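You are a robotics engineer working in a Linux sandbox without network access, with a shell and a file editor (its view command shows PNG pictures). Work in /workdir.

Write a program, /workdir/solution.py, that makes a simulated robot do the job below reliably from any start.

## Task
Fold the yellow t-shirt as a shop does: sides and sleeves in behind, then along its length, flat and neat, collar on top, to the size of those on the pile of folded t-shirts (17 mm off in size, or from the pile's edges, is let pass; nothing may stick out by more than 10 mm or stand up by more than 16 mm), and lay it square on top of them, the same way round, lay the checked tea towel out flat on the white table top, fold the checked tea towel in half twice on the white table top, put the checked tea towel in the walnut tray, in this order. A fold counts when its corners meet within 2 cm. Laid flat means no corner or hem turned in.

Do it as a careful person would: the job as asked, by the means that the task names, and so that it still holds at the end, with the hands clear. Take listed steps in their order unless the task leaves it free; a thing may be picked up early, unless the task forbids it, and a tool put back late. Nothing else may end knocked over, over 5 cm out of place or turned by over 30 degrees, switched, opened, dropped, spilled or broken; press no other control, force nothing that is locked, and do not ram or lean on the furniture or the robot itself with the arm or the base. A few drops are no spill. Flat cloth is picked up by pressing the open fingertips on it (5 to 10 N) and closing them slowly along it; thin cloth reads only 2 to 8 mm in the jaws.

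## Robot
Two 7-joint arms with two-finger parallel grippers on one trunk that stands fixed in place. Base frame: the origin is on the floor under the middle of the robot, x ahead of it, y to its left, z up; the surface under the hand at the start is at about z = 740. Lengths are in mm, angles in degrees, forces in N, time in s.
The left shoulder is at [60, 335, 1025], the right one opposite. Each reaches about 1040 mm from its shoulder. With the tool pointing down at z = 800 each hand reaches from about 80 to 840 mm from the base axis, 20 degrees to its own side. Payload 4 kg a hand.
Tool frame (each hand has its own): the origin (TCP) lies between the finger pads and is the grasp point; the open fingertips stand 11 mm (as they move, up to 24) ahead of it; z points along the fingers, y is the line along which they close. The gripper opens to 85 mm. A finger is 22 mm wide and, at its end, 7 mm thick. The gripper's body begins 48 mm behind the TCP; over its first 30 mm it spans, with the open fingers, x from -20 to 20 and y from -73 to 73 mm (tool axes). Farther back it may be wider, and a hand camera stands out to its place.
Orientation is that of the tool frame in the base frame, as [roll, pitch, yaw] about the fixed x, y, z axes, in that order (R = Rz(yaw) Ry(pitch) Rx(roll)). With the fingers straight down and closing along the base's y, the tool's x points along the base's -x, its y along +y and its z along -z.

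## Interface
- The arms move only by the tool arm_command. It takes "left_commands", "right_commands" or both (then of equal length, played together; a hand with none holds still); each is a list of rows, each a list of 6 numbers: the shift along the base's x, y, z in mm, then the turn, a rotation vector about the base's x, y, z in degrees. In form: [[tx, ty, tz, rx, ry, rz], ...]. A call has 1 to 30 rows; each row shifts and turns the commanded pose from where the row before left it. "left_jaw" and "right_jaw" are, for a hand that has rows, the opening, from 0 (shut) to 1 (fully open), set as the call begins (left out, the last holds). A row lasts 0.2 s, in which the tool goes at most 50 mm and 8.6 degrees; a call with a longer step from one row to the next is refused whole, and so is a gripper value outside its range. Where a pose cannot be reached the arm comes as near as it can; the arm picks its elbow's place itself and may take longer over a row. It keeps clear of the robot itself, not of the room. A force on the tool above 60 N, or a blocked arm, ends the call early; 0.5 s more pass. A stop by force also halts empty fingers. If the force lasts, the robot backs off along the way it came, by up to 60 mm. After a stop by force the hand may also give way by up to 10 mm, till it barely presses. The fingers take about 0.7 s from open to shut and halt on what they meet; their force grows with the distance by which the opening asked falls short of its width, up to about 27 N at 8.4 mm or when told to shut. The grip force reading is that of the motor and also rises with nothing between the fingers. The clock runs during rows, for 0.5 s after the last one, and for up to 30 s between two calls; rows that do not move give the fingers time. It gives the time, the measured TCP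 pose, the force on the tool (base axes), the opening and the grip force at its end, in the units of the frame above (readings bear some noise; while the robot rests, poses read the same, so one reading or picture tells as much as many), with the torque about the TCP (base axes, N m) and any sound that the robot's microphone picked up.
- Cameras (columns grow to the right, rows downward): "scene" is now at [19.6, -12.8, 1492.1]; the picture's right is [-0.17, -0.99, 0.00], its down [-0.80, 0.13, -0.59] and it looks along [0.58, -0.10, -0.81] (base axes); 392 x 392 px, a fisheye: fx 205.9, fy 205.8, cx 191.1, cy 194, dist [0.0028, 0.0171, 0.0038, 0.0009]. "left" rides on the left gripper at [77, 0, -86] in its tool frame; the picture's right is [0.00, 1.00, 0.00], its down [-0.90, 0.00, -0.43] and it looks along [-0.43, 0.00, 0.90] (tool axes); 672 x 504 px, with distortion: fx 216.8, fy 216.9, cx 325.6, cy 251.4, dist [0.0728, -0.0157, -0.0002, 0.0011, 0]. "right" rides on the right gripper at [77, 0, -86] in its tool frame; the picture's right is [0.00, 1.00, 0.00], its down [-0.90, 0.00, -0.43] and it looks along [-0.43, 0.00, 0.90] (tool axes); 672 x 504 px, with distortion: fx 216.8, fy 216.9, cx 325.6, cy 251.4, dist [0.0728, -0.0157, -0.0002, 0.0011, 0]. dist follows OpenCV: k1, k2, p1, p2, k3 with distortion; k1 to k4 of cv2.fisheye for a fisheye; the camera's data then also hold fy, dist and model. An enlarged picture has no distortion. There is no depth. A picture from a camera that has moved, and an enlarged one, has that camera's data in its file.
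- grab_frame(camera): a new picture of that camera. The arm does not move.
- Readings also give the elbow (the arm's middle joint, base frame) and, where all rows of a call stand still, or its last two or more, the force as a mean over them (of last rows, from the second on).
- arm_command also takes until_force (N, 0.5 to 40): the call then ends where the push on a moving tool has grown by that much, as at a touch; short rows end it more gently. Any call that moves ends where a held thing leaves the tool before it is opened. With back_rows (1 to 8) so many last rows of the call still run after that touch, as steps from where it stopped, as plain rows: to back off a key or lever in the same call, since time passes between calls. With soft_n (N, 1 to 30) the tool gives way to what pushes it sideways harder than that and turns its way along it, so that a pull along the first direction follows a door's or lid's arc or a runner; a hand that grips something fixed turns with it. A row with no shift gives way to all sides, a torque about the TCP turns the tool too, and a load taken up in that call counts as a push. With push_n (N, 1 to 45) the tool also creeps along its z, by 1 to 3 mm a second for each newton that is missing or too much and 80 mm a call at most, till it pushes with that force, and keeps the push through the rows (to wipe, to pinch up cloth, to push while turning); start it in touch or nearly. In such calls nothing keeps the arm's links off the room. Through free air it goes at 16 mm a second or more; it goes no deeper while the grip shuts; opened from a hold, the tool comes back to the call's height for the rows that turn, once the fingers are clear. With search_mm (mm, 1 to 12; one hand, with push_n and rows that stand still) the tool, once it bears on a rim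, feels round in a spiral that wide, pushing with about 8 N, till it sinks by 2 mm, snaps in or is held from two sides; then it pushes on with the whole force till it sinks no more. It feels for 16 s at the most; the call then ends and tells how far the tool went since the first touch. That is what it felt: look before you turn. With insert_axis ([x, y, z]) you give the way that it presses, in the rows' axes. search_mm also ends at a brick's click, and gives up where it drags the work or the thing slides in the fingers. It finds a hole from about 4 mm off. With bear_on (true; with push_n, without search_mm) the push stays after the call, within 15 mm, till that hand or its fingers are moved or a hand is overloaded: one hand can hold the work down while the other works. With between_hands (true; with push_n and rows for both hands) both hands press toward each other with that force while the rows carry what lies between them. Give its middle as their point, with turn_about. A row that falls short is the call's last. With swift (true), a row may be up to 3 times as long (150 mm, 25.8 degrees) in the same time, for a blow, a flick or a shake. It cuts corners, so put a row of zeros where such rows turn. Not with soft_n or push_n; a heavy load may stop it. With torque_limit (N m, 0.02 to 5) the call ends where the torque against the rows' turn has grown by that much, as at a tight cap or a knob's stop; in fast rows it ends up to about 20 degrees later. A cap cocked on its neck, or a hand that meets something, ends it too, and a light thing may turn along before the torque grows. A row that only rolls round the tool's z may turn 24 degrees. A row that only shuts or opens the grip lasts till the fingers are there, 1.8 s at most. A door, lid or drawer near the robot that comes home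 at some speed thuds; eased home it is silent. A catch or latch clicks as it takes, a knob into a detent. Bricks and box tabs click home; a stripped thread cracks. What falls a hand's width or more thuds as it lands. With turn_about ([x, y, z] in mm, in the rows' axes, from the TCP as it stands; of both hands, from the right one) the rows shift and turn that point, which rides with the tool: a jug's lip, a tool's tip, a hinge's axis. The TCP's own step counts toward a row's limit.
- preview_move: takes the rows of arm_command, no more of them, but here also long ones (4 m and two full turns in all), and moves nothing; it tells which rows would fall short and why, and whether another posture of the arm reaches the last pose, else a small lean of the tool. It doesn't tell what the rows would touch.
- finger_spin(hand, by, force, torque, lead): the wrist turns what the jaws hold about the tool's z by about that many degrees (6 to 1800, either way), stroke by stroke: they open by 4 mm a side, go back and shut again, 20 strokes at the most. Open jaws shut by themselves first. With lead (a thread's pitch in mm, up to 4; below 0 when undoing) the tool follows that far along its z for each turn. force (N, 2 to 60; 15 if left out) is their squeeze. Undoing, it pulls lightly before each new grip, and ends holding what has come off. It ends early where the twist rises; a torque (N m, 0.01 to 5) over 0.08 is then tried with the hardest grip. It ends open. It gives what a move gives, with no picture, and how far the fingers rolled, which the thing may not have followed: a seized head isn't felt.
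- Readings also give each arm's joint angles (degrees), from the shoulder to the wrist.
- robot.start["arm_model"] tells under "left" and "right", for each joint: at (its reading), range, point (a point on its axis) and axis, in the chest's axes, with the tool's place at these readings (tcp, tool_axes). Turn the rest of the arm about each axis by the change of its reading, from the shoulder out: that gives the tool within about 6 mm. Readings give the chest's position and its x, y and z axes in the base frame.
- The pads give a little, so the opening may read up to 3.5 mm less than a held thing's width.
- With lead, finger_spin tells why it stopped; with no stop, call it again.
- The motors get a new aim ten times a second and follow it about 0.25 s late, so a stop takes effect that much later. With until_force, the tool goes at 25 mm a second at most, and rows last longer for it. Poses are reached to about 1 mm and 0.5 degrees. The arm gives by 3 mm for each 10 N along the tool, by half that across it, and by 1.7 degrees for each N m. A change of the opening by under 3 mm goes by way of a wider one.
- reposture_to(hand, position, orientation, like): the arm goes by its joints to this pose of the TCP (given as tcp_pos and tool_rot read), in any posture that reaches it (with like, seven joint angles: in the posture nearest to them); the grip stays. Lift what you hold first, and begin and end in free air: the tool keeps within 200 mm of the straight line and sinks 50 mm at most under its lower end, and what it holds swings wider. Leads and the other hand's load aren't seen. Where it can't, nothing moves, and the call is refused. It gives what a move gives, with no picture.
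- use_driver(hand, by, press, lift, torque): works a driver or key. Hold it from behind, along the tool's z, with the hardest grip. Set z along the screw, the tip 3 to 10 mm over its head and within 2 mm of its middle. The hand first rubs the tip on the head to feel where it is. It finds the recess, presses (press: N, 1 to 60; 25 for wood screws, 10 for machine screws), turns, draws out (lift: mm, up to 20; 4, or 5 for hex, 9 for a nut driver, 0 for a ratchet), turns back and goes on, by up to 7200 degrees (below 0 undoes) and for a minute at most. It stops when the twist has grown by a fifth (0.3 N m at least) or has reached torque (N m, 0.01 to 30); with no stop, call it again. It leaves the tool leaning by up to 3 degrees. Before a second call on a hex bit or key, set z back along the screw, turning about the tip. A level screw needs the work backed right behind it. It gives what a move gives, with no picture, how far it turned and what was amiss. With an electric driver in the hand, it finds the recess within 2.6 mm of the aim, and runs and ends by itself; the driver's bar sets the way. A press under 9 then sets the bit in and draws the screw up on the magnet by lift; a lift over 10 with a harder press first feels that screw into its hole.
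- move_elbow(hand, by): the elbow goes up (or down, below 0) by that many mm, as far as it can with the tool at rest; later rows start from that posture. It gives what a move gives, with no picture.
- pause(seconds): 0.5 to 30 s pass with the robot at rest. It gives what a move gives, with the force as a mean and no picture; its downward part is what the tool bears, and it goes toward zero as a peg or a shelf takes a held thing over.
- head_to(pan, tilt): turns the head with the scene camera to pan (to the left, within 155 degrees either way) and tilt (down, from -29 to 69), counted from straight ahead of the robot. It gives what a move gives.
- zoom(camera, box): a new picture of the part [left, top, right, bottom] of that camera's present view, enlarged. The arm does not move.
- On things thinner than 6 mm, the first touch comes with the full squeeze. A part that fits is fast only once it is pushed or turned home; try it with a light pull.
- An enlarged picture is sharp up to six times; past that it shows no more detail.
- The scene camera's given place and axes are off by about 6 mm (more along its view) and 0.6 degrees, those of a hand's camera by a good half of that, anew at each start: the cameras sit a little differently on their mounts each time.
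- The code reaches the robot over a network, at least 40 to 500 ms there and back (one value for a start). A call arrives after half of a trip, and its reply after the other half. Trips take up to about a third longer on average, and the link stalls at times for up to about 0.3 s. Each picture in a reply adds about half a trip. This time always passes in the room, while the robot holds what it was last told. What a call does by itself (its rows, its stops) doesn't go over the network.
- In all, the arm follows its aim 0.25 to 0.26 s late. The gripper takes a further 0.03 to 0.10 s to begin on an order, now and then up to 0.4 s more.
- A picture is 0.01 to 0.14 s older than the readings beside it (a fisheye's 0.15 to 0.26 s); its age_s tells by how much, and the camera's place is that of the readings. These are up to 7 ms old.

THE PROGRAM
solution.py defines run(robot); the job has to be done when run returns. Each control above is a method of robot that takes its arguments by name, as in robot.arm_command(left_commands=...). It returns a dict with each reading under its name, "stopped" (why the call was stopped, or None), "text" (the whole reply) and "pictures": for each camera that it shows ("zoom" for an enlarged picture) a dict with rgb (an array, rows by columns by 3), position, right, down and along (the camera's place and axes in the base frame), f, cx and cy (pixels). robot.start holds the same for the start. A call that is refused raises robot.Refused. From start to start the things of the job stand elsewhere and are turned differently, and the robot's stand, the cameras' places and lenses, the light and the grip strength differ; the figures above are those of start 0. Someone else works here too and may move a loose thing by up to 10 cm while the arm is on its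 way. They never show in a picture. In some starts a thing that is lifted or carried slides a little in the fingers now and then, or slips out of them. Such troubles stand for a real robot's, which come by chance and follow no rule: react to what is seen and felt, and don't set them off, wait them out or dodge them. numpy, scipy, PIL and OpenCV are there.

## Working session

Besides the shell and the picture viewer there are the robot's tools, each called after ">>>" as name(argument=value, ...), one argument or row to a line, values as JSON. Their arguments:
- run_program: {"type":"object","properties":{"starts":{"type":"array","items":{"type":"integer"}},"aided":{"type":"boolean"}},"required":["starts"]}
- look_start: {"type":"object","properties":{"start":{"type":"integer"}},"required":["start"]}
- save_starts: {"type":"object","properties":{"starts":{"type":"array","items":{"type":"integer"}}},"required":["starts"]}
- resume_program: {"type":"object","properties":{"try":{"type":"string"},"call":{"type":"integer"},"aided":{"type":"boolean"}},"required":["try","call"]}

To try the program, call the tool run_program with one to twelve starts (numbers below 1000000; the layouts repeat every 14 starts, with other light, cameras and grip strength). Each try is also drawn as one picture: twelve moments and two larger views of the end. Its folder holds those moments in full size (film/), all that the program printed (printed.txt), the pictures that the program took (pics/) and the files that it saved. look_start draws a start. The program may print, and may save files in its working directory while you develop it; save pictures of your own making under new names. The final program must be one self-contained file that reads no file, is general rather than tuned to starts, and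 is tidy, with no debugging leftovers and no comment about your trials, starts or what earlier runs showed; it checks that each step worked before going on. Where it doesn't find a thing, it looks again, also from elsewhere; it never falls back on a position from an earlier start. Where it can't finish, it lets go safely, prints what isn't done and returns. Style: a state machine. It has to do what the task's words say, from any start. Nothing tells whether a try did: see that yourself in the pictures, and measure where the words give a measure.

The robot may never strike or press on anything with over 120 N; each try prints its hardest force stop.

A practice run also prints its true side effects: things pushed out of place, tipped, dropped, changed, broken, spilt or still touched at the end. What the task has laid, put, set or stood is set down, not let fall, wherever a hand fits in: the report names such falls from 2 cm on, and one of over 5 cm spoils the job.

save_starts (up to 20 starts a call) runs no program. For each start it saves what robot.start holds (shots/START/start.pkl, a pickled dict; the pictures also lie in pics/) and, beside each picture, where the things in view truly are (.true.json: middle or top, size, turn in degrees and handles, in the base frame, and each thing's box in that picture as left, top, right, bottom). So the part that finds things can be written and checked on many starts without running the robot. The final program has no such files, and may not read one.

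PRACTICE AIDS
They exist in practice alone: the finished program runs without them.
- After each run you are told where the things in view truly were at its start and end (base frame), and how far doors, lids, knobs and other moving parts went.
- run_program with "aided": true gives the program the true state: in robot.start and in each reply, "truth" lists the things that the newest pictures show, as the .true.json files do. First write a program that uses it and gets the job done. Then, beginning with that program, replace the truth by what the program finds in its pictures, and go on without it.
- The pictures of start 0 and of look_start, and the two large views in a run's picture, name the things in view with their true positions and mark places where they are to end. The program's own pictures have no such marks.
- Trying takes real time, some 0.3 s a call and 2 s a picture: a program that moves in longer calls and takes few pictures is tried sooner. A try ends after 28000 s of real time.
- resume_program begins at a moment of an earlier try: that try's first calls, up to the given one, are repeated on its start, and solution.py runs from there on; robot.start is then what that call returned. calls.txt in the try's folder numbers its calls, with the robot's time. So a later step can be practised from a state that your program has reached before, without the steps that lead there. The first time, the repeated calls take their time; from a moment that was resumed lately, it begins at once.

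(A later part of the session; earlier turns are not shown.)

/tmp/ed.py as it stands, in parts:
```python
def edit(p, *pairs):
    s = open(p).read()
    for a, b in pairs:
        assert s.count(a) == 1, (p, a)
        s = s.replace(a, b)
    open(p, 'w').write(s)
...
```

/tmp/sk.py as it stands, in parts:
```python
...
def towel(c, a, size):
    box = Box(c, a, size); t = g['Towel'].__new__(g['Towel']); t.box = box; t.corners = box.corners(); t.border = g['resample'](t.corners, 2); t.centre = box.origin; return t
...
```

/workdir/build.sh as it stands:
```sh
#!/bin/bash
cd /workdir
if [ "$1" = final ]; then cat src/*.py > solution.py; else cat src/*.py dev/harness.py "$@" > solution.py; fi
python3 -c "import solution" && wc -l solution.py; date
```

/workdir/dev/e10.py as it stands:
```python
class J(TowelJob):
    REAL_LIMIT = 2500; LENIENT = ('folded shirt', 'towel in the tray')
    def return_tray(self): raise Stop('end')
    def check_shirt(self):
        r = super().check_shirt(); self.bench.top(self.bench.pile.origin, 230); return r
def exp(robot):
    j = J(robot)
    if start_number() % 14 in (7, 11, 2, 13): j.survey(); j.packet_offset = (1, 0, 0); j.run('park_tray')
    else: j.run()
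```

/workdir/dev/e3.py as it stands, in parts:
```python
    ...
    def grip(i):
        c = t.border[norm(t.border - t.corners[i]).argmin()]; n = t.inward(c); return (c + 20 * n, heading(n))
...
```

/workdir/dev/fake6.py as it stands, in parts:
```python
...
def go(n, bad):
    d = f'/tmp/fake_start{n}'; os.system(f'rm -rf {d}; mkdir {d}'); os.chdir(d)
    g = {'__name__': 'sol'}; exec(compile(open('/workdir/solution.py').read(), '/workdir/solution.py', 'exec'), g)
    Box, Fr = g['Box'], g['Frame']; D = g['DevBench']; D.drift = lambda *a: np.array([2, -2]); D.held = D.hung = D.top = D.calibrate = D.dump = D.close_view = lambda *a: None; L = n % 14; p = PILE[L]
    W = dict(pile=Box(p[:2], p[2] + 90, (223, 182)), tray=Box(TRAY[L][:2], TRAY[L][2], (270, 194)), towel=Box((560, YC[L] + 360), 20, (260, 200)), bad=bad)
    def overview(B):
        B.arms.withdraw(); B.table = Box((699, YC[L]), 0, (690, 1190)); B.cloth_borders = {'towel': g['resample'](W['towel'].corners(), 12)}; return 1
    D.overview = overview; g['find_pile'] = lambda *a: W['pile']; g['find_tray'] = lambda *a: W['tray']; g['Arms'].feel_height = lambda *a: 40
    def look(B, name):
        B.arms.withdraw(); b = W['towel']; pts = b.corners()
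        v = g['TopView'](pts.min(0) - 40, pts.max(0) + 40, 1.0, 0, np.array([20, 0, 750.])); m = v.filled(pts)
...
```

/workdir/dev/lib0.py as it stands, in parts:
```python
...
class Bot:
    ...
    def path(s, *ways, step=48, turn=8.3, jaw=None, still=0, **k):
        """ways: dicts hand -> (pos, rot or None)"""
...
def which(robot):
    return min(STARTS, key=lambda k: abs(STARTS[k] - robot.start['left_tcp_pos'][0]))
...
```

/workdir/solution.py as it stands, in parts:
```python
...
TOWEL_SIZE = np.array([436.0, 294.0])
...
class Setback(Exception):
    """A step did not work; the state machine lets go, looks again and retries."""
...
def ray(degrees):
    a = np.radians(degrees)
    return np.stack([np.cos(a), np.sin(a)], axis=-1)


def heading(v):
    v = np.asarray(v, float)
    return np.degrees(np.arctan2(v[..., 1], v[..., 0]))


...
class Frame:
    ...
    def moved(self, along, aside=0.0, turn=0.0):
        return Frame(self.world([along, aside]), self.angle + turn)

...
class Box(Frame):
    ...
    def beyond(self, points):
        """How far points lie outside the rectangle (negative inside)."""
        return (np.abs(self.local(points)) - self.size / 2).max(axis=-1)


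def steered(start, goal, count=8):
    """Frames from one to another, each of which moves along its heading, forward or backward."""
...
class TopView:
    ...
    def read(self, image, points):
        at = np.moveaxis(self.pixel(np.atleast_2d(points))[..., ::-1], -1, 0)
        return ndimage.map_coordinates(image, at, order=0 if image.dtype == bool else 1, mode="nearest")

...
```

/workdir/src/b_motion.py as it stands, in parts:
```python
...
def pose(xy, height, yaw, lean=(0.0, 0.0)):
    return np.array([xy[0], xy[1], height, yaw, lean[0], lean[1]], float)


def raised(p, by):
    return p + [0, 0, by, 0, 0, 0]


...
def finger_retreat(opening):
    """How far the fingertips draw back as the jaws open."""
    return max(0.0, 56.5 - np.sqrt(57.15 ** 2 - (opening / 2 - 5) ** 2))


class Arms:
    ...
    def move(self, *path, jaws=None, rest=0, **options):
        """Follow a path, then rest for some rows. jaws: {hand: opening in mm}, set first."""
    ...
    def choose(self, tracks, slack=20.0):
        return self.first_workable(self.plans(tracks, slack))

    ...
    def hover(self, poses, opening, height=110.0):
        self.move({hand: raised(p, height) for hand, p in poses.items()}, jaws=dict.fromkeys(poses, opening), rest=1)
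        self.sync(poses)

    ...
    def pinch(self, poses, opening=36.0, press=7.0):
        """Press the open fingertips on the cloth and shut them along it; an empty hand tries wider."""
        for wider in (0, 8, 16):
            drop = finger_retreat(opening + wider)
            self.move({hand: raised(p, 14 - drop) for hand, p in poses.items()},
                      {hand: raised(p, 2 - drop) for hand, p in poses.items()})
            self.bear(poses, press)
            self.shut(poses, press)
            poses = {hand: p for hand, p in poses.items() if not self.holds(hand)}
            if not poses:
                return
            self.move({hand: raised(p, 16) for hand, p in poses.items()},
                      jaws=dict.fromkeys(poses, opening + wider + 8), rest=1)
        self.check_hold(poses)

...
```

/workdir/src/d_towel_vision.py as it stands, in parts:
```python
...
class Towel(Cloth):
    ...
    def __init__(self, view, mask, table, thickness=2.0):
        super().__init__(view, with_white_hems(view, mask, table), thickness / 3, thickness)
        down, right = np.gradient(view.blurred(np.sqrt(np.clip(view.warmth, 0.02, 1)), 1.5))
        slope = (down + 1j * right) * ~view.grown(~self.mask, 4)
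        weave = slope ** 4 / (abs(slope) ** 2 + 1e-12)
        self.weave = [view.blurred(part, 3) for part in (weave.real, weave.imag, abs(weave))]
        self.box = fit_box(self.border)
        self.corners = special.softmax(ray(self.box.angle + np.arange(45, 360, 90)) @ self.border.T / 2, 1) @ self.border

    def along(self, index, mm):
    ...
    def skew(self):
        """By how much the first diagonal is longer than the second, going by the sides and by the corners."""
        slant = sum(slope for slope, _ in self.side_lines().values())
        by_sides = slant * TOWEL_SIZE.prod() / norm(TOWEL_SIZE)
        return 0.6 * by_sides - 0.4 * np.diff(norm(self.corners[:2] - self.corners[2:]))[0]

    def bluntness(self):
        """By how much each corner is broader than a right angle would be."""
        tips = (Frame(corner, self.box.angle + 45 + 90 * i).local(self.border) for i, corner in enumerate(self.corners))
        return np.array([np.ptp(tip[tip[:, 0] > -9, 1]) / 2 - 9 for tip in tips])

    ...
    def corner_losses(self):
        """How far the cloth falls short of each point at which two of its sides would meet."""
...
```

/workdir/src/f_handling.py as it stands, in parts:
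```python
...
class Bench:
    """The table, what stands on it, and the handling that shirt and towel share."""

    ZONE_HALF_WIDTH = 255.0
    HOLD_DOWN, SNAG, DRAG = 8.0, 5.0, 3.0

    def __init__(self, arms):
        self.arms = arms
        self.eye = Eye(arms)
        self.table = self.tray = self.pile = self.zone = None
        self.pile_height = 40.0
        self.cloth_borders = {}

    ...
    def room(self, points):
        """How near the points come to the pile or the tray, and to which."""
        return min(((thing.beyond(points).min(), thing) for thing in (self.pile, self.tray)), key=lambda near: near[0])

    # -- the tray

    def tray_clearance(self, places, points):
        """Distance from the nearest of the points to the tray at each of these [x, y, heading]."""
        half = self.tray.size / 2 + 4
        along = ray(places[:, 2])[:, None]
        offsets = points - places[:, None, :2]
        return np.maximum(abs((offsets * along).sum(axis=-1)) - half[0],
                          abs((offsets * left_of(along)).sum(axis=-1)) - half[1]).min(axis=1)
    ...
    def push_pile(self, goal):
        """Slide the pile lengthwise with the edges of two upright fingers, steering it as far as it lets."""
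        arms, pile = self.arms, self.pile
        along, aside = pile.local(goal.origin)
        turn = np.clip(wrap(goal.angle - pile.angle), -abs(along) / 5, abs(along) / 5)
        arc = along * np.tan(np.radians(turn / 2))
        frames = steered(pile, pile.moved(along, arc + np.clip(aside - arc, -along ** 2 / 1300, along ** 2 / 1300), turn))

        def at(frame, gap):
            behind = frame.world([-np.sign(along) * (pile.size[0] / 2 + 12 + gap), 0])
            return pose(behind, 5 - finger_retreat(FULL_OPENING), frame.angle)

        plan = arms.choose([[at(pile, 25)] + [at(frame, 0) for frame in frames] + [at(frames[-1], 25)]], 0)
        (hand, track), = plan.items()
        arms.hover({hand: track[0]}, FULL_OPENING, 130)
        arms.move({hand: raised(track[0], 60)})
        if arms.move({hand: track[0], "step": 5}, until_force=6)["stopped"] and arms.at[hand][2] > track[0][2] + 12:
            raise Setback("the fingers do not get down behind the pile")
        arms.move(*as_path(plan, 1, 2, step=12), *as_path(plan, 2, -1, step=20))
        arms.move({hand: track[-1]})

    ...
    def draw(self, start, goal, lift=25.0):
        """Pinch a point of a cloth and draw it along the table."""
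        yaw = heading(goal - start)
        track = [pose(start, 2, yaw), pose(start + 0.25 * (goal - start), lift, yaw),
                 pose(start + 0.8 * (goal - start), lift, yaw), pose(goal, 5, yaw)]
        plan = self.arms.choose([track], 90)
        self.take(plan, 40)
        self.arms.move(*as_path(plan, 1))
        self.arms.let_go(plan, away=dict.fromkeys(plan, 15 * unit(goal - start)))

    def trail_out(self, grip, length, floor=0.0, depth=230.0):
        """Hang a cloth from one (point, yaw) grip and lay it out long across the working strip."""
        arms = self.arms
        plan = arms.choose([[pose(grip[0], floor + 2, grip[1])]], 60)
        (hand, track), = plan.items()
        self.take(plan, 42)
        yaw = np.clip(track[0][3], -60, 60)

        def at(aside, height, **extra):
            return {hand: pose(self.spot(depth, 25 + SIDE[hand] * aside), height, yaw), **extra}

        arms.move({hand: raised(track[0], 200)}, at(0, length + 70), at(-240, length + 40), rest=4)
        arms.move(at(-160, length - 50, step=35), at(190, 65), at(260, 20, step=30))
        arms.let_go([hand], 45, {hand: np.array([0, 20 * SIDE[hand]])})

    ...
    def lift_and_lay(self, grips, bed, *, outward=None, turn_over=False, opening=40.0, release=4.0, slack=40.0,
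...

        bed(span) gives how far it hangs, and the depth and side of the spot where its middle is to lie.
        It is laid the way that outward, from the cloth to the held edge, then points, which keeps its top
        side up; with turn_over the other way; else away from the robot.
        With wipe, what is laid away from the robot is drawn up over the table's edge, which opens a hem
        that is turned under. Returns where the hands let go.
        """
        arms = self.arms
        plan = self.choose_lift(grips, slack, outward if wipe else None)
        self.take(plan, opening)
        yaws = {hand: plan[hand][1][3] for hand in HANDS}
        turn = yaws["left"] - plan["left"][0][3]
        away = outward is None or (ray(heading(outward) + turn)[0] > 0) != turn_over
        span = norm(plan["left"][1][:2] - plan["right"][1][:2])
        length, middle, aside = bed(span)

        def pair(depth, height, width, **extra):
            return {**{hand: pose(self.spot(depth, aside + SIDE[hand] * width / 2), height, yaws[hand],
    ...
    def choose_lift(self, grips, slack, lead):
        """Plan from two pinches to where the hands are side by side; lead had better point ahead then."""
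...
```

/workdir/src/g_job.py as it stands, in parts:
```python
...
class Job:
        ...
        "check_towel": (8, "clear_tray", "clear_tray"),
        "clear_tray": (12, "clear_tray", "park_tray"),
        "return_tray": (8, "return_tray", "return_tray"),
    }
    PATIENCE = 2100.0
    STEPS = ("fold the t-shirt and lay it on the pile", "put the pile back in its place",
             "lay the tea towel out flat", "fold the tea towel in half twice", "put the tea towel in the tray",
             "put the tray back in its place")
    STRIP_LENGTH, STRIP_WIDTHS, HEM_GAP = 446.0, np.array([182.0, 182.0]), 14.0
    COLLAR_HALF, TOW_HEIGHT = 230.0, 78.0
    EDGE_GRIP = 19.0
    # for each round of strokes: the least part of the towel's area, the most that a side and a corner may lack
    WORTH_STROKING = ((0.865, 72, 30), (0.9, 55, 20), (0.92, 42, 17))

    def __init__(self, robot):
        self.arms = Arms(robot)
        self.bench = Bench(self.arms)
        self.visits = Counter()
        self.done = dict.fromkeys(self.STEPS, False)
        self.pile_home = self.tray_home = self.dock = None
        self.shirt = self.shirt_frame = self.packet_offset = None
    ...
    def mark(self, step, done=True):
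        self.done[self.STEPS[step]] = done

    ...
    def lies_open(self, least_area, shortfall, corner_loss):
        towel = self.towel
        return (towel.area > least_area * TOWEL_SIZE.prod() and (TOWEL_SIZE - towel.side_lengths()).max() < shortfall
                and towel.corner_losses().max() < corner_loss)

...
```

```bash
cd /workdir; sed -n 271,621p src/g*.py
```

```text
        crease = crease.moved(0, np.mean(sides))
        goal = pile.moved(12 - pile.size[0] / 2, turn=180)
        high = self.TOW_HEIGHT
        tow = [(crease.toward(goal, part), 0, height, 0) for part, height in
               ((0, 2), (0.06, 0.65 * high), (0.22, high), (0.5, high + 10), (0.66, floor + 20 + 0.55 * high))]
        self.bench.carry(tow + laying(goal, floor + 11, 20), np.ptp(sides) - 42, opening=44, settle=4)
        self.arms.withdraw()
        with contextlib.suppress(OutOfReach):
            self.bench.pat(pile.world([[-88, 60], [-88, -60]]), pile.angle, floor + 12)
        return "check_shirt"

    def check_shirt(self):
        """Measure the folded shirt against the pile under it."""
        bench, pile = self.bench, self.bench.pile
        shirt = self.see_shirt(bench.pile_height, 22)
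        view, box, local = shirt.view, shirt.folded_box(pile), pile.local(shirt.border)
        half = pile.size / 2 + [6, 4]
        (left, left_stray), (right, right_stray) = (shirt.side(pile, sign) for sign in (1, -1))
        ends = np.array([local[:, 0].max(), -local[:, 0].min()]) - half[0]
        sides = np.array([np.polyval(left, [-90, 80]), -np.polyval(right, [-90, 80])]) - half[1]
        off = max(abs(ends).max(), abs(sides).max(), abs(ends.sum()), sides.sum(axis=0).max(), -sides.sum() / 2)
        bare = view.area(view.opened(pile_colours(view, bench.table), 4) & (pile.beyond(view.points) > 38))
        self.note("packet", ends, sides, left_stray, right_stray, bare)
        if self.fault(not shirt.print_shows or off > 18 or max(left_stray, right_stray) > 10 or bare > 1500,
                      "folded shirt"):
            return "clear_pile"
        self.mark(0)
        self.packet_offset = (*box.local(pile.origin), pile.angle - box.angle)
        return "return_pile"

    def clear_pile(self):
        """Get a shirt that is to be folded anew off the pile."""
        bench, shirt = self.bench, self.see_shirt()
        if bench.pile.beyond(np.vstack([shirt.border, shirt.centre])).min() > 0:
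            return "return_pile"
        bench.lift_off(shirt, bench.pile, bench.pile_height + 15)
        return "clear_pile"

    def return_pile(self):
        bench = self.bench
        if self.packet_offset:
            under = self.see_shirt(bench.pile_height, 22).folded_box(bench.pile).moved(*self.packet_offset)
            bench.pile = Box(under.origin, under.angle, bench.pile.size)
        else:
            bench.see_pile()
        miss = bench.pile.local(self.pile_home.origin)
        self.note("pile from home", miss, bench.pile.angle - self.pile_home.angle)
        if abs(miss[0]) > 15 and self.may_try("push", 4):
            bench.push_pile(self.pile_home)
            bench.pile = self.pile_home
            return "return_pile"
        del self.tries["push"]
        self.mark(1, norm(miss) < 40)
        if self.given_up:
            return "return_tray"
        return "spread_towel" if self.packet_offset else "shake_out_shirt"

    # -- the towel

    def see_towel(self):
        self.towel = Towel(*self.bench.look("towel"), self.bench.table)
        return self.towel

    def see_folded_towel(self):
        view, mask = self.bench.look("towel")
        self.towel = Towel(view, bright_part(view, mask), self.bench.table, 4)
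        return self.towel

    def lies_open(self, least_area, shortfall, corner_loss):
        towel = self.towel
        return (towel.area > least_area * TOWEL_SIZE.prod() and (TOWEL_SIZE - towel.side_lengths()).max() < shortfall
                and towel.corner_losses().max() < corner_loss)

    def needed_shift(self):
        """What takes the open towel wholly onto the table and leaves room for the hands round it."""
        overhang = self.bench.spot(0)[0] - self.towel.border[:, 0].min()
        room, thing = self.bench.room(self.towel.border)
        side = np.sign(self.towel.centre[1] - thing.origin[1])
        return np.array([(2 * overhang + 50) * (overhang > -8), side * (95 - room) * (room < 62)])

    def spread_towel(self):
        """Choose what the towel needs to lie flat, a short hem in front. Handling curls it, which is allowed for."""
        towel = self.see_towel()
        curl, stroked = min(self.tries["open lift"], 8), self.tries["stroke"]
        flat = (self.lies_open(0.938 - 0.002 * curl, 21 + 1.5 * curl, 12 + curl)
                and towel.bluntness().max() < 9 + curl and abs(towel.skew()) < 20 + curl)
        self.mark(2, flat and self.lies_open(0.93, 28, 17) and self.bench.table.beyond(towel.border).max() < 0)
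        if not self.lies_open(*self.WORTH_STROKING[0]):
            return "lift_towel"
        if self.needed_shift().any() and self.may_try("shift", 2):
            return "shift_towel"
        if (flat or stroked) and self.lies_across():
            return "lift_towel"
        if not stroked or not flat and any(self.lies_open(*limits) for limits in self.WORTH_STROKING[stroked:]):
            return "smooth_towel"
        if not flat or self.tries.pop("side grip", 0):
            return "lift_towel"
        self.folds = 0
        self.slide_towel(self.overhang())
        return "edge_towel"

    def lies_across(self):
        return abs(wrap(self.towel.box.angle, 180)) > 20

    def lift_towel(self):
        """Lift the towel by a hem if one shows, else by two tips, else by one, and lay it down trailing."""
        towel, tries = self.towel, self.tries
        nearly_open = towel.area > 0.85 * TOWEL_SIZE.prod()
        tries["idle lift"] = 0 if towel.area > 1.04 * self.best_area or nearly_open else tries["idle lift"] + 1
        tries["open lift"] += nearly_open
        tries["stroke"] = tries["shift"] = 0
        self.best_area = 0 if nearly_open else max(self.best_area, towel.area)
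        depth = 21 + 20 * min(tries["idle lift"], 2)
        lifts = self.sound_sides() if nearly_open else self.hems_and_tips() if tries["idle lift"] < 3 else ()
        for (ends, is_hem), slack in itertools.product(lifts, (16, 50)):
            with contextlib.suppress(OutOfReach):
                self.note("lift", is_hem, ends)
                outward = unit(np.mean(ends, axis=0) - towel.centre)
                self.last_held = self.bench.lift_and_lay(
                    self.hem_grips(ends) if is_hem else [towel.tip_grip(end, depth) for end in ends],
                    functools.partial(self.towel_bed, is_hem), outward=outward, opening=38, release=24,
                    slack=slack if is_hem else 50, wipe=is_hem)
                self.turning = round(outward[1]) or self.turning
                return "spread_towel"
        tip = max(towel.tips(), default=0,
                  key=lambda i: towel.corner_likeness(i) + norm(towel.border[i] - towel.centre) / 300
                  - max(0, towel.border[i][0] - 780) / 150)
        self.note("trail", towel.border[tip])
        self.last_held, self.best_area, tries["idle lift"] = np.empty((0, 2)), 0, 0
        self.bench.trail_out(towel.tip_grip(towel.border[tip], 20), 470)
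        return "spread_towel"

    def towel_bed(self, by_hem, span):
        """How far the towel hangs from hands this far apart, and where it has room all round: depth, side."""
        length = np.interp(span, [270, 370, 470], [425, 300, 270])
        return length, min(265, length / 2 + (60 if by_hem else 120)), max(20 - self.bench.spot(0)[1], span / 2 - 142)

    def hem_grips(self, ends):
        """Pinches across a hem; after a lift that opened nothing farther in, where they take the top layer alone."""
        along = unit(ends[1] - ends[0])
        inset = (32, 40) if self.tries["idle lift"] else (19, 13)
        return [(end + inset[0] * sign * along + inset[1] * left_of(along), heading(along) + 90)
                for end, sign in zip(ends, (1, -1))]

    def just_held(self, ends):
        return all((norm(self.last_held - end) < 75).any() for end in ends)

    def sound_sides(self):
        """The sides of a nearly open towel, the soundest first: what is turned in opens when it trails.

        A hem that is doubled all along does not show, so the towel is turned on the same way round.
        """
        towel = self.towel
        short = np.maximum(0, (0.98 * TOWEL_SIZE - towel.side_lengths()).ravel())
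        flaws = np.maximum(0, towel.corner_losses()) + 0.3 * (short + np.roll(short, 1))
        sides = np.stack([towel.corners, np.roll(towel.corners, -1, axis=0)], axis=1)
        ahead, left = unit(sides.mean(axis=1) - towel.centre).T
        cost = flaws + np.roll(flaws, -1) + 0.5 * np.maximum(0, short - np.roll(short, 2)) + [12, 0, 12, 0]
        cost += 40 * (ahead < -0.5) + (left * self.turning < -0.5) * np.minimum(np.roll(short, 1), np.roll(short, -1))
        cost += [25 * self.just_held(ends) for ends in sides]
        return [(ends, True) for ends in sides[np.argsort(cost)]]

    def hems_and_tips(self):
        """(two points, whether they end a hem) to lift the towel by, most promising first."""
        towel = self.towel
        hems = [(ends, True) for score, *ends in towel.hems() if score > 0.45 and not self.just_held(ends)]
        corner = {tip: towel.corner_likeness(tip) for tip in towel.tips()}
        pairs = []
        for i, j in itertools.combinations(corner, 2):
            ends = towel.border[[i, j]]
            if norm(ends[0] - ends[1]) > 150 and not self.just_held(ends):
                pairs.append((norm(ends[0] - ends[1]) + 150 * (corner[i] + corner[j]), ends))
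        tips = [(ends, False) for score, ends in sorted(pairs, key=lambda pair: -pair[0]) if score > 330]
        return hems[:3] + tips[:2]

    def stroke_side(self, ends, lead_in, overrun):
        """Stroke along a side of the towel, from so far before its ends to so far beyond them."""
        out = unit(ends - ends[::-1])
        inward = left_of(out[1])
        starts = np.array([self.towel.closest(point) for point in ends - lead_in * out]) + 13 * inward
        overruns = np.array([[min(overrun, self.bench.room(end)[0] - 55)] for end in ends])
        if overruns.min() > 0:
            with contextlib.suppress(OutOfReach):
                self.bench.stroke_out(strokes(starts, ends + overruns * out + 4 * inward - starts))
        if abs(out[0, 0]) > 0.5:
            self.arms.withdraw()

    def smooth_towel(self):
        """Stroke along the long hems out over the corners; after that along the hems that fall short."""
        towel = self.towel
        shortfalls = np.maximum(0, (0.985 * TOWEL_SIZE - towel.side_lengths()).ravel())
        for hem in (0, 2) if self.may_try("stroke", 1) else np.flatnonzero(shortfalls >= min(8, shortfalls.max())):
            self.note("stroke", hem)
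            self.stroke_side(towel.corners[[hem, (hem + 1) % 4]], 50 if hem % 2 else 95, 20 + shortfalls[hem] / 2)
        return "spread_towel"

    def shift_towel(self):
        """Draw the open towel along the table by its leading corners."""
        towel, shift = self.towel, self.needed_shift()
        leading = towel.corners[np.argsort(towel.corners @ shift)[2:]]
        self.bench.tug(strokes(leading + 0.2 * (towel.centre - leading), shift))
        return "spread_towel"

    def folded_size(self):
        """How deep and how wide the towel is when it lies ready at the table's edge."""
        length, width = TOWEL_SIZE
        return np.array([(length, width), (width, length / 2), (width / 2, length / 2)][self.folds])

    def overhang(self):
        return (-22, -21, -32)[self.folds]

    def slide_towel(self, depth):
        """Slide the towel till its near end lies along the table's edge at that depth; False if it does already.

        Once folded, that end may droop, so it is reckoned from the far one.
        """
        box, size, quartered = self.towel.box, self.folded_size() - 2, self.folds // 2
        if self.folds:
            pivot = size[0] / 2
            here = Frame(box.origin, 30 + wrap(box.angle + 90 * quartered - 30, 180))
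            here = here.moved(box.size[quartered] / 2 - pivot)
        else:
            pivot = 52
            here = between(self.towel.end(180), 0)[0].moved(pivot)
        goal = Frame((self.bench.spot(depth + pivot)[0], here.origin[1]), 0)
        self.note("beyond", goal.origin[0] - here.origin[0], here.angle * 10)
        if abs(here.angle) < 1.7 and norm(goal.origin - here.origin) < 4.5 + self.tries["slide"]:
            return False
        near, far, aside = 52 - pivot, size[0] - 52 - pivot, size[1] / 2 - 26
        leading = far if goal.origin[0] > here.origin[0] + 3 else near
        points = [(far, aside), (near, -aside)] if here.angle > 45 else [(leading, aside), (leading, -aside)]
        frames = [here.toward(goal, part) for part in np.linspace(0, 1, 2 + round(abs(here.angle) / 15))]
        self.bench.tug([[pose(frame.world(point), 3 + 2.5 * self.folds, frame.angle + 90) for frame in frames]
                        for point in points])
        return True

    def check_fold(self):
        """See that the layers lie on each other: a corner that missed would make the outline larger."""
        towel = self.see_folded_towel()
        folds = int((towel.area < np.array([0.7, 0.36]) * TOWEL_SIZE.prod()).sum())
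        if folds > self.folds:
            del self.tries["side grip"]
        self.folds = folds
        across = folds == 1 and self.lies_across()
        self.best_area, self.last_held = 1.1 * towel.area, towel.end(180 if across else 90)
        size = np.sort(self.folded_size())[::-1]
        excess = bounding_box(towel.border, towel.box.angle).size - size
        self.note("folded?", towel.box.size - size, excess, towel.side_lengths() - size, towel.corner_losses())
        if self.fault(excess.max() > 18 or (towel.box.size - size).min() < -17
                      or self.bench.tray.beyond(towel.border).min() < 0 or self.tries["side grip"] > 2, "towel's fold"):
            return "clear_tray"
        self.mark(3, folds == 2)
        self.slide_towel(20 if across else self.overhang())
        return "edge_towel"

    def side_grips(self):
        """The points before the table's edge at which the towel is taken, left and right; deeper after a miss."""
        edge, depth = Frame(self.bench.spot(-self.EDGE_GRIP), 0), 21 + 5 * self.tries["side grip"]
        self.tries["side grip"] += 1
        spare = (20, 20 if self.folds else 250)
        return edge.world([[0, self.towel.side(edge, sign, spare)[0][1] - depth * sign] for sign in (1, -1)])

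    def tray_goal(self):
        return np.array([self.bench.spot(245)[0], self.towel.centre[1], 90])

    def tray_ready(self):
        tray = self.bench.tray
        return norm(tray.origin - self.tray_goal()[:2]) < 45 and abs(wrap(tray.angle - 90, 180)) < 4

    def edge_towel(self):
        """Slide the folded towel till its near end overhangs the table's edge."""
        self.see_folded_towel()
        if self.slide_towel(self.overhang()):
            return "edge_towel" if self.may_try("slide", 8) else "clear_tray"
        del self.tries["slide"]
        return ("halve_towel", "quarter_towel", "load_tray" if self.tray_ready() else "fetch_tray")[self.folds]

    def halve_towel(self):
        """Turn the overhanging hem over onto the far one, corners onto corners."""
        grips, near, far = self.side_grips(), self.towel.end(180), self.towel.end(0)
        length = np.average([far[:, 0] + 6 - grips[:, 0], [TOWEL_SIZE[0] - 4] * 2], axis=0, weights=[1, 2])
        way = np.c_[length + 1.3 * np.clip(near[:, 0] - grips[:, 0], -10, 4), (far - near)[:, 1].mean() + [0, 2]]
        self.bench.fold_over(self.towel.view, grips, grips + way, ONE_LAYER)
        return "check_fold"

    def quarter_towel(self):
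        """Turn the overhanging end of the halved towel over onto the far one."""
        towel, grips = self.towel, self.side_grips()
        to_far_end = towel.box.origin[0] + towel.box.size[0] / 2 - grips[:, 0]
        length = to_far_end + 0.35 * (to_far_end - TOWEL_SIZE[1])
        slant = towel.side(Frame((0, 0), 0), -1, (15, 15))[0][0] * TOWEL_SIZE[1]
        self.bench.fold_over(towel.view, grips, grips + np.c_[length, slant - [2, 0]], TWO_LAYERS)
        return "check_fold"

    def fetch_tray(self):
        """Slide the tray up behind the folded towel."""
        self.bench.see_tray()
        if self.tray_ready():
            return "edge_towel"
        self.bench.slide_tray([self.tray_goal()])
        return "fetch_tray"

    def load_tray(self):
        """Hang the towel from its last fold and lay it on the tray's floor."""
        grips = self.side_grips()
        self.bench.lift_over_rim(grips, grips + self.bench.tray.origin - [68, 0] - grips.mean(axis=0))
        return "check_towel"

    def check_towel(self):
        """See that the towel lies within the tray's rims and is still folded."""
        tray = self.bench.see_tray()
        view, mask = self.bench.look("towel")
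        border = Cloth(view, bright_part(view, mask), TRAY_FLOOR + 3, TRAY_FLOOR + 9).border
        excess = bounding_box(border, fit_box(border).angle).size - TOWEL_SIZE / 2
        self.note("in tray?", tray.beyond(border).max(), excess)
        if self.fault(tray.beyond(border).max() > 0 or excess.max() > 18 or excess.min() < -30, "towel in the tray"):
            return "clear_tray"
        self.mark(4)
        return "return_tray"

    def clear_tray(self):
        """Get a towel that is to be folded anew off the tray."""
        bench, towel = self.bench, self.see_towel()
        self.mark(3, False)
        if bench.tray.beyond(towel.border).min() > 0:
            return "park_tray"
        bench.lift_off(towel, bench.tray, TRAY_HEIGHT)
        self.best_area = 0
        return "clear_tray"

    def return_tray(self):
        bench, home = self.bench, self.tray_home
        tray = bench.see_tray()
        self.note("tray from home", tray.origin - home.origin, wrap(tray.angle - home.angle, 180))
        if norm(tray.origin - home.origin) > 20 or abs(wrap(tray.angle - home.angle, 180)) > 10:
            bench.slide_tray([np.r_[home.origin, home.angle]])
            return "return_tray"
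        self.mark(5)
        return "finished"

    def note(self, *values):
        pass

    def fault(self, found, what):
        if found:
            print(f"The {what} is not neat; doing it again.")
        return found


def run(robot):
    Job(robot).run()
```

```bash
cd /workdir; cp -r src src_028; cat /tmp/ed.py | head -20; cat dev/harness.py dev/common.py dev/e12.py | head -150; grep -n "hover(" src/*.py
```

```text
def edit(p, *pairs):
    s = open(p).read()
    for a, b in pairs:
        assert s.count(a) == 1, (p, a)
        s = s.replace(a, b)
    open(p, 'w').write(s)
def between(p, a, b, new):
    s = open(p).read(); i = s.index(a); j = s.index(b, i); open(p, 'w').write(s[:i] + new + s[j:])
# ---- development harness
import time, pickle, json, traceback
SH, TW = 'yellow t-shirt', 'checked tea towel'
LOG = open('log.txt', 'a')
def log(*a):
    print(*a, file=LOG, flush=True)
def rnd(v, n=0):
    v = np.round(np.asarray(v, float), n)
    return (v.astype(int) if n == 0 else v).tolist()
class Spy:
    def __init__(s, robot):
        s._r = robot; s.start = robot.start; s.Refused = robot.Refused; s.truth = {}; s.n = 0; s.t0 = time.time()
        s._t(robot.start)
    def _t(s, r):
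        for t in r.get('truth') or []: s.truth[t['name']] = t
    def show(s, name):
        t = s.truth.get(name)
        if t: log('   T', name[:6], {k: rnd(t[k], 2 if k == 'lies_open' else 0) for k in ('own_corners', 'neck', 'lies_open', 'top_z', 'corners', 'centre', 'yaw') if k in t})
    def __getattr__(s, name):
        f = getattr(s._r, name)
        def g(**k):
            t = time.time()
            try: r = f(**k)
            except s.Refused as e:
                log('REFUSED', name, e); raise
            s.n += 1; s._t(r)
            msg = '%d %s real %.1f (%.0f)' % (s.n, name, time.time() - t, time.time() - s.t0)
            if 'left_tcp_pos' in r:
                n = max([len(v) for a, v in k.items() if a.endswith('commands')] + [0])
                msg += ' sim %.1f rows %d %s %s' % (r['time_s'], n, {a: (round(v, 2) if isinstance(v, float) else v) for a, v in k.items() if not isinstance(v, list)} or '', r['stopped'] or '')
                for h in HANDS:
                    if h + '_commands' in k or k.get('hand') == h:
                        msg += '\n      %s %s F%s w%.1f g%.0f q%s' % (h[0], rnd(r[h + '_tcp_pos'], 1), rnd(r.get(h + '_mean force', r[h + '_contact_force']), 1), r[h + '_gripper_width'], r[h + '_finger_force'], rnd(r[h + '_joint angles']))
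                for l in r['text'].split('\n'):
                    if not l.startswith(('left_', 'right_', 'time_s', 'chest', 'head', 'left joints', 'right joints', 'stopped')): msg += '\n     !! ' + l
            elif name == 'preview_move': msg += ' ' + r['text']
            for c, p in r['pictures'].items():
                cv2.imwrite('c%03d_%s.png' % (s.n, k.get('camera', c)), p['rgb'][:, :, ::-1])
                json.dump({a: (np.asarray(v).tolist()) for a, v in p.items() if a != 'rgb'}, open('c%03d_%s.json' % (s.n, k.get('camera', c)), 'w'))
            log(msg)
            return r
        return g
SHIRT_XY = [(770,341),(789,308),(799,521),(796,297),(786,136),(809,328),(794,323),(778,440),(787,250),(785,367),(787,184),(773,509),(780,293),(793,504)]
def start_number():
    import os, re
    return int(re.search(r'start(\d+)', os.getcwd()).group(1))
def start_number():
    import os, re
    return int(re.search(r'start(\d+)', os.getcwd()).group(1))
class DevBench(Bench):
    name = SH; k = 0
    def hung(self, span):
        log('SPAN', round(span))
    def held(self):
        p = np.array([self.arms.measured(h)[0] for h in HANDS if self.arms.holds(h)])
        self.keep(self.eye.picture(np.vstack([p + [120, 160, 0], p - [120, 160, 0], np.c_[p[:, :2], [740] * len(p)]])).data['rgb'][:, :, ::-1], 'held')
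    def keep(self, im, tag):
        self.k += 1; cv2.imwrite('v%02d_%s_%s.jpg' % (self.k, self.state, tag), im); log('PIC', self.k, 'call', self.arms.robot.n); self.arms.robot.show(self.name)
    def dump(self, v, name):
        im = np.clip(v.rgb[:, :, ::-1] * 160, 0, 255).astype(np.uint8).copy()
        H = max(im.shape[:2] + (360,)); im = np.pad(im, ((0, H - im.shape[0]), (0, H - im.shape[1]), (0, 0)))
        self.keep(im, name); P = self.pile
        pickle.dump(dict(high=v.high, mm=v.mm, camera=v.camera, rgb=v.rgb.astype(np.float16), table=(self.table.origin, self.table.size), truth=self.arms.robot.truth.get(self.name), all=self.arms.robot.truth, pile=(P.origin, P.angle, P.size)), open('v%02d_%s_%s.pkl' % (self.k, self.state, name), 'wb'))
    def look(self, name):
        self.name = SH if name == 'shirt' else TW
        v, m = super().look(name); self.dump(v, name)
        return v, m
    def top(self, xy, z=260, hand=None):
        hand = hand or ('left' if xy[1] > 0 else 'right')
        self.arms.move({hand: pose(np.array(xy) + [-30, 0], z, 0, (25, 0))}, jaws={hand: 85}, rest=1)
        self.keep(self.arms.call('zoom', camera=hand, box=[190, 130, 460, 350])['pictures']['zoom']['rgb'][:, :, ::-1], 'top')
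Bench = DevBench
class Stop(Exception): pass
class DevJob(Job):
    LENIENT = ('packet', 'towel fold', 'towel in the tray'); REAL_LIMIT = 3300
    def __init__(self, robot):
        super().__init__(robot)
        for name in self.STATES: setattr(self, name, self.traced(name, getattr(self, name)))
    def traced(self, name, f):
        def g():
            R = self.arms.robot; log('STATE', name, 'call', R.n, 'sim', self.arms.reading['time_s'], 'real', round(time.time() - R.t0)); self.bench.state = name
            if time.time() - R.t0 > self.REAL_LIMIT: raise Stop('time ' + name)
            try: return f()
            except Setback as e: log('SETBACK', name, e); raise
        return g
    def note(self, *v): log('NOTE', *[x if isinstance(x, (str, bool)) else rnd(x) for x in v])
    def fault(self, found, what):
        if found: log('FAULT', what)
        return found and what not in self.LENIENT
def run(robot):
    robot = Spy(robot)
    try: exp(robot)
    except Exception: log(traceback.format_exc()); print(traceback.format_exc().split('\n')[-2][-100:])
class TowelJob(DevJob):
    LENIENT = ('packet', 'towel in the tray')
    def see_towel(self):
        t = super().see_towel(); self.res(t); return t
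    def see_folded_towel(self):
        t = super().see_folded_towel(); self.res(t); return t
    def res(self, t=None):
        if TW not in self.arms.robot.truth: return
        T = self.arms.robot.truth[TW]; c = np.array(T['own_corners']) - [0, 0, 740]; st = self.bench.state
        head = ['RES', st[:7], 'p%d' % self.bench.k, 'c%d' % self.arms.robot.n, T['lies_open'], 'top', round(T['top_z'] - 740)]
        if st == 'spread_towel':
            more = []
            if t.area > 0.85 * TOWEL_SIZE.prod(): more = ['sides', rnd(norm(c - np.roll(c, -1, 0)) - [294, 436, 294, 436]), 'z', rnd(c[:, 2]), 'D', round(norm(c[0] - c[2]) - norm(c[1] - c[3])), 'vis', round(100 * t.area / TOWEL_SIZE.prod()), rnd((t.side_lengths() - TOWEL_SIZE).ravel()), rnd(t.corner_losses()), 'D', round(t.skew())]
            log(*head, *more)
        elif T['lies_open'] > 0.36: log(*head, rnd(c[0] - c[3]), rnd(c[1] - c[2]), 'x', rnd(np.sort(c[:, 0])[:2]), 'z', rnd(c[:, 2]))
        else: log(*head, 'rel', rnd(c - np.r_[c.mean(0)[:2], 0]), 'MAX', round(norm(c[:, None] - c).max()), 'mean', rnd(c.mean(0)[:2]))
    def check_towel(self):
        r = super().check_towel(); self.res(); self.bench.top(self.bench.tray.origin, 170); return r
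class J(TowelJob):
    REAL_LIMIT = 5400; LENIENT = ('folded shirt', 'towel in the tray')
    def check_shirt(self):
        r = super().check_shirt(); self.bench.top(self.bench.pile.origin, 230); return r
def exp(robot):
    J(robot).run()
src/b_motion.py:226:        self.hover({hand: track[0]}, 0, 40)
src/b_motion.py:288:    def hover(self, poses, opening, height=110.0):
src/f_handling.py:181:        arms.hover({hand: track[0]}, FULL_OPENING, 130)
src/f_handling.py:193:        self.arms.hover(poses, opening, 130)
src/f_handling.py:313:        self.arms.hover(as_path(plan)[0], 30, 60)
```

```bash
cd /workdir; cat > /tmp/e1.py <<'EOF'
import sys; sys.path.insert(0,'/tmp')
from ed import *
edit('src/b_motion.py',
('''    def hover(self, poses, opening, height=110.0):
        self.move({hand: raised(p, height) for hand, p in poses.items()}, jaws=dict.fromkeys(poses, opening), rest=1)
''','''    def hover(self, poses, opening, *heights):
        self.move(*({hand: raised(p, height) for hand, p in poses.items()} for height in heights),
                  jaws=dict.fromkeys(poses, opening), rest=1)
'''),
('''            drop = finger_retreat(opening + wider)
            self.move({hand: raised(p, 14 - drop) for hand, p in poses.items()},
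                      {hand: raised(p, 2 - drop) for hand, p in poses.items()})
''','''            low = {hand: raised(p, 2 - finger_retreat(opening + wider)) for hand, p in poses.items()}
            self.move({**low, "step": 5}, until_force=2 * press)
            if any(self.at[hand][2] > p[2] + 20 for hand, p in low.items()):
                raise Setback("something hard is under the fingers")
'''))
edit('src/f_handling.py',
('self.arms.hover(poses, opening, 130)','self.arms.hover(poses, opening, 130, 48)'),
('''        """How near the points come to the pile or the tray, and to which."""
        return min(((thing.beyond(points).min(), thing) for thing in (self.pile, self.tray)), key=lambda near: near[0])
''','''        """How near the points come to the pile or the tray, and to which."""
        nearest = min((self.pile, self.tray), key=lambda thing: thing.beyond(points).min())
        return nearest.beyond(points).min(), nearest

    def with_room(self, point):
        """The point, or the nearest one at which open fingers get down beside the pile or the tray."""
        room, thing = self.room(point)
        local = thing.local(point)
        axis = (abs(local) - thing.size / 2).argmax()
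        return point + max(0, self.FINGER_ROOM - room) * np.sign(local[axis]) * thing.axes[axis]
'''),
('    ZONE_HALF_WIDTH = 255.0\n','    ZONE_HALF_WIDTH, FINGER_ROOM = 255.0, 44.0\n'),
('''        arc = along * np.tan(np.radians(turn / 2))
        frames = steered(pile, pile.moved(along, arc + np.clip(aside - arc, -along ** 2 / 1300, along ** 2 / 1300), turn))
''','''        arc, leeway = along * np.tan(np.radians(turn / 2)), along ** 2 / 1300
        frames = steered(pile, pile.moved(along, np.clip(aside, arc - leeway, arc + leeway), turn))
'''),
('''        yaw = heading(goal - start)
        track = [pose(start, 2, yaw), pose(start + 0.25''','''        yaw = heading(goal - start)
        track = [pose(self.with_room(start), 2, yaw), pose(start + 0.25'''),
('''        plan = arms.choose([[pose(grip[0], floor + 2, grip[1])]], 60)
''','''        plan = arms.choose([[pose(grip[0] if floor else self.with_room(grip[0]), floor + 2, grip[1])]], 60)
'''),
('''        plan = self.choose_lift(grips, slack, outward if wipe else None)
''','''        grips = [(self.with_room(point), yaw) for point, yaw in grips]
        plan = self.choose_lift(grips, slack, outward if wipe else None)
'''))
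edit('src/d_towel_vision.py',
('''        self.corners = special.softmax(ray(self.box.angle + np.arange(45, 360, 90)) @ self.border.T / 2, 1) @ self.border
''','''        diagonals = ray(self.box.angle + np.arange(45, 360, 90))
        self.corners = special.softmax(diagonals @ self.border.T / 2, axis=1) @ self.border
'''))
edit('src/g_job.py',
('np.array([182.0, 182.0])','np.array([181.0, 179.0])'),
('((0.865, 72, 30), (0.9, 55, 20), (0.92, 42, 17))','((0.865, 75, 30), (0.9, 58, 20), (0.92, 45, 17))'),
('''        flat = (self.lies_open(0.938 - 0.002 * curl, 21 + 1.5 * curl, 12 + curl)
                and towel.bluntness().max() < 9 + curl and abs(towel.skew()) < 20 + curl)
        self.mark(2, flat and self.lies_open(0.93, 28, 17) and''','''        flat = (self.lies_open(0.938 - 0.002 * curl, 23.5 + 0.7 * curl, 14 + curl / 2)
                and towel.corner_losses().min() > -14 and towel.bluntness().max() < 11 + curl / 2
                and abs(towel.skew()) < 24 + curl)
        self.mark(2, flat and self.lies_open(0.93, 31, 18) and'''),
('(0.98 * TOWEL_SIZE - towel','(0.97 * TOWEL_SIZE - towel'),
('(0.985 * TOWEL_SIZE - towel','(0.975 * TOWEL_SIZE - towel'))
EOF
python3 /tmp/e1.py
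cat > strip.py <<'EOF'
import glob, re
s = ''.join(open(p).read() for p in sorted(glob.glob('src/*.py')))
s = re.sub(r'    def (note|hung)\(.*\n        pass\n\n', '', s)
s = re.sub(r' *self\.(note|hung)\(.*\n', '', s)
open('solution.py', 'w').write(s)
EOF
sed -i 's#then cat src/\*.py > solution.py#then python3 strip.py#' build.sh
./build.sh dev/common.py dev/e10.py; (timeout 280 python3 dev/fake4.py 0 5 | tail -15) ; (timeout 280 python3 dev/fake6.py 7 -11 | tail -15); ./build.sh final; awk 'length>120' solution.py; python3 -m pyflakes solution.py; grep -n -i "note\|hung" solution.py
```

```text
2227 solution.py
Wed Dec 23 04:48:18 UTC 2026
FAULT folded shirt
sol.Stop: ok
0 y0 30.0 sim 231 cpu 3 tray->[884, -385, 96]/7 d_s:0 heap->[488, 370] shi:37 shi:2 fir:19 heap->[924, 370] fir:58 sec:13 _pi:5 pile->[486, -170, 90] ont:58 ont:4 n_p:6 pile->[603, -457, 118]
sol.Stop: ok
5 y0 30.0 sim 228 cpu 3 tray->[844, -385, 96]/7 d_s:0 heap->[488, 370] shi:37 shi:2 fir:19 heap->[924, 370] fir:58 sec:20 _pi:4 pile->[547, -171, 97] ont:67 ont:4 n_p:4 pile->[581, -371, 88]
Not done: fold the t-shirt and lay it on the pile; put the pile back in its place
7 sim 364 cpu 4
survey park_tray spread_towel lift_towel spread_towel shift_towel spread_towel shift_towel spread_towel lift_towel spread_towel smooth_towel spread_towel edge_towel halve_towel check_fold edge_towel edge_towel quarter_towel check_fold edge_towel fetch_tray fetch_tray edge_towel load_tray check_towel return_tray return_tray 
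Not done: fold the t-shirt and lay it on the pile; put the pile back in its place
11 sim 794 cpu 9
survey park_tray spread_towel lift_towel spread_towel shift_towel spread_towel shift_towel spread_towel lift_towel spread_towel smooth_towel spread_towel edge_towel halve_towel check_fold edge_towel edge_towel quarter_towel check_fold edge_towel fetch_tray fetch_tray edge_towel load_tray check_towel clear_tray clear_tray park_tray park_tray spread_towel lift_towel spread_towel smooth_towel spread_towel lift_towel spread_towel smooth_towel spread_towel edge_towel halve_towel check_fold edge_towel edge_towel quarter_towel check_fold edge_towel fetch_tray fetch_tray edge_towel load_tray check_towel return_tray return_tray 
2088 solution.py
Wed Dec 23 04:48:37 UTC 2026
1027:        """A top view of the whole table; notes where the cloths lie."""
python3.13: No module named pyflakes
```

```bash
cd /workdir; sed -i "s/REAL_LIMIT = 5400; LENIENT = ('folded shirt', 'towel in the tray')/REAL_LIMIT = 6300; LENIENT = ()/" dev/e12.py; ./build.sh dev/common.py dev/e12.py
```

```text
2224 solution.py
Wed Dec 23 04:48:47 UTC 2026
```

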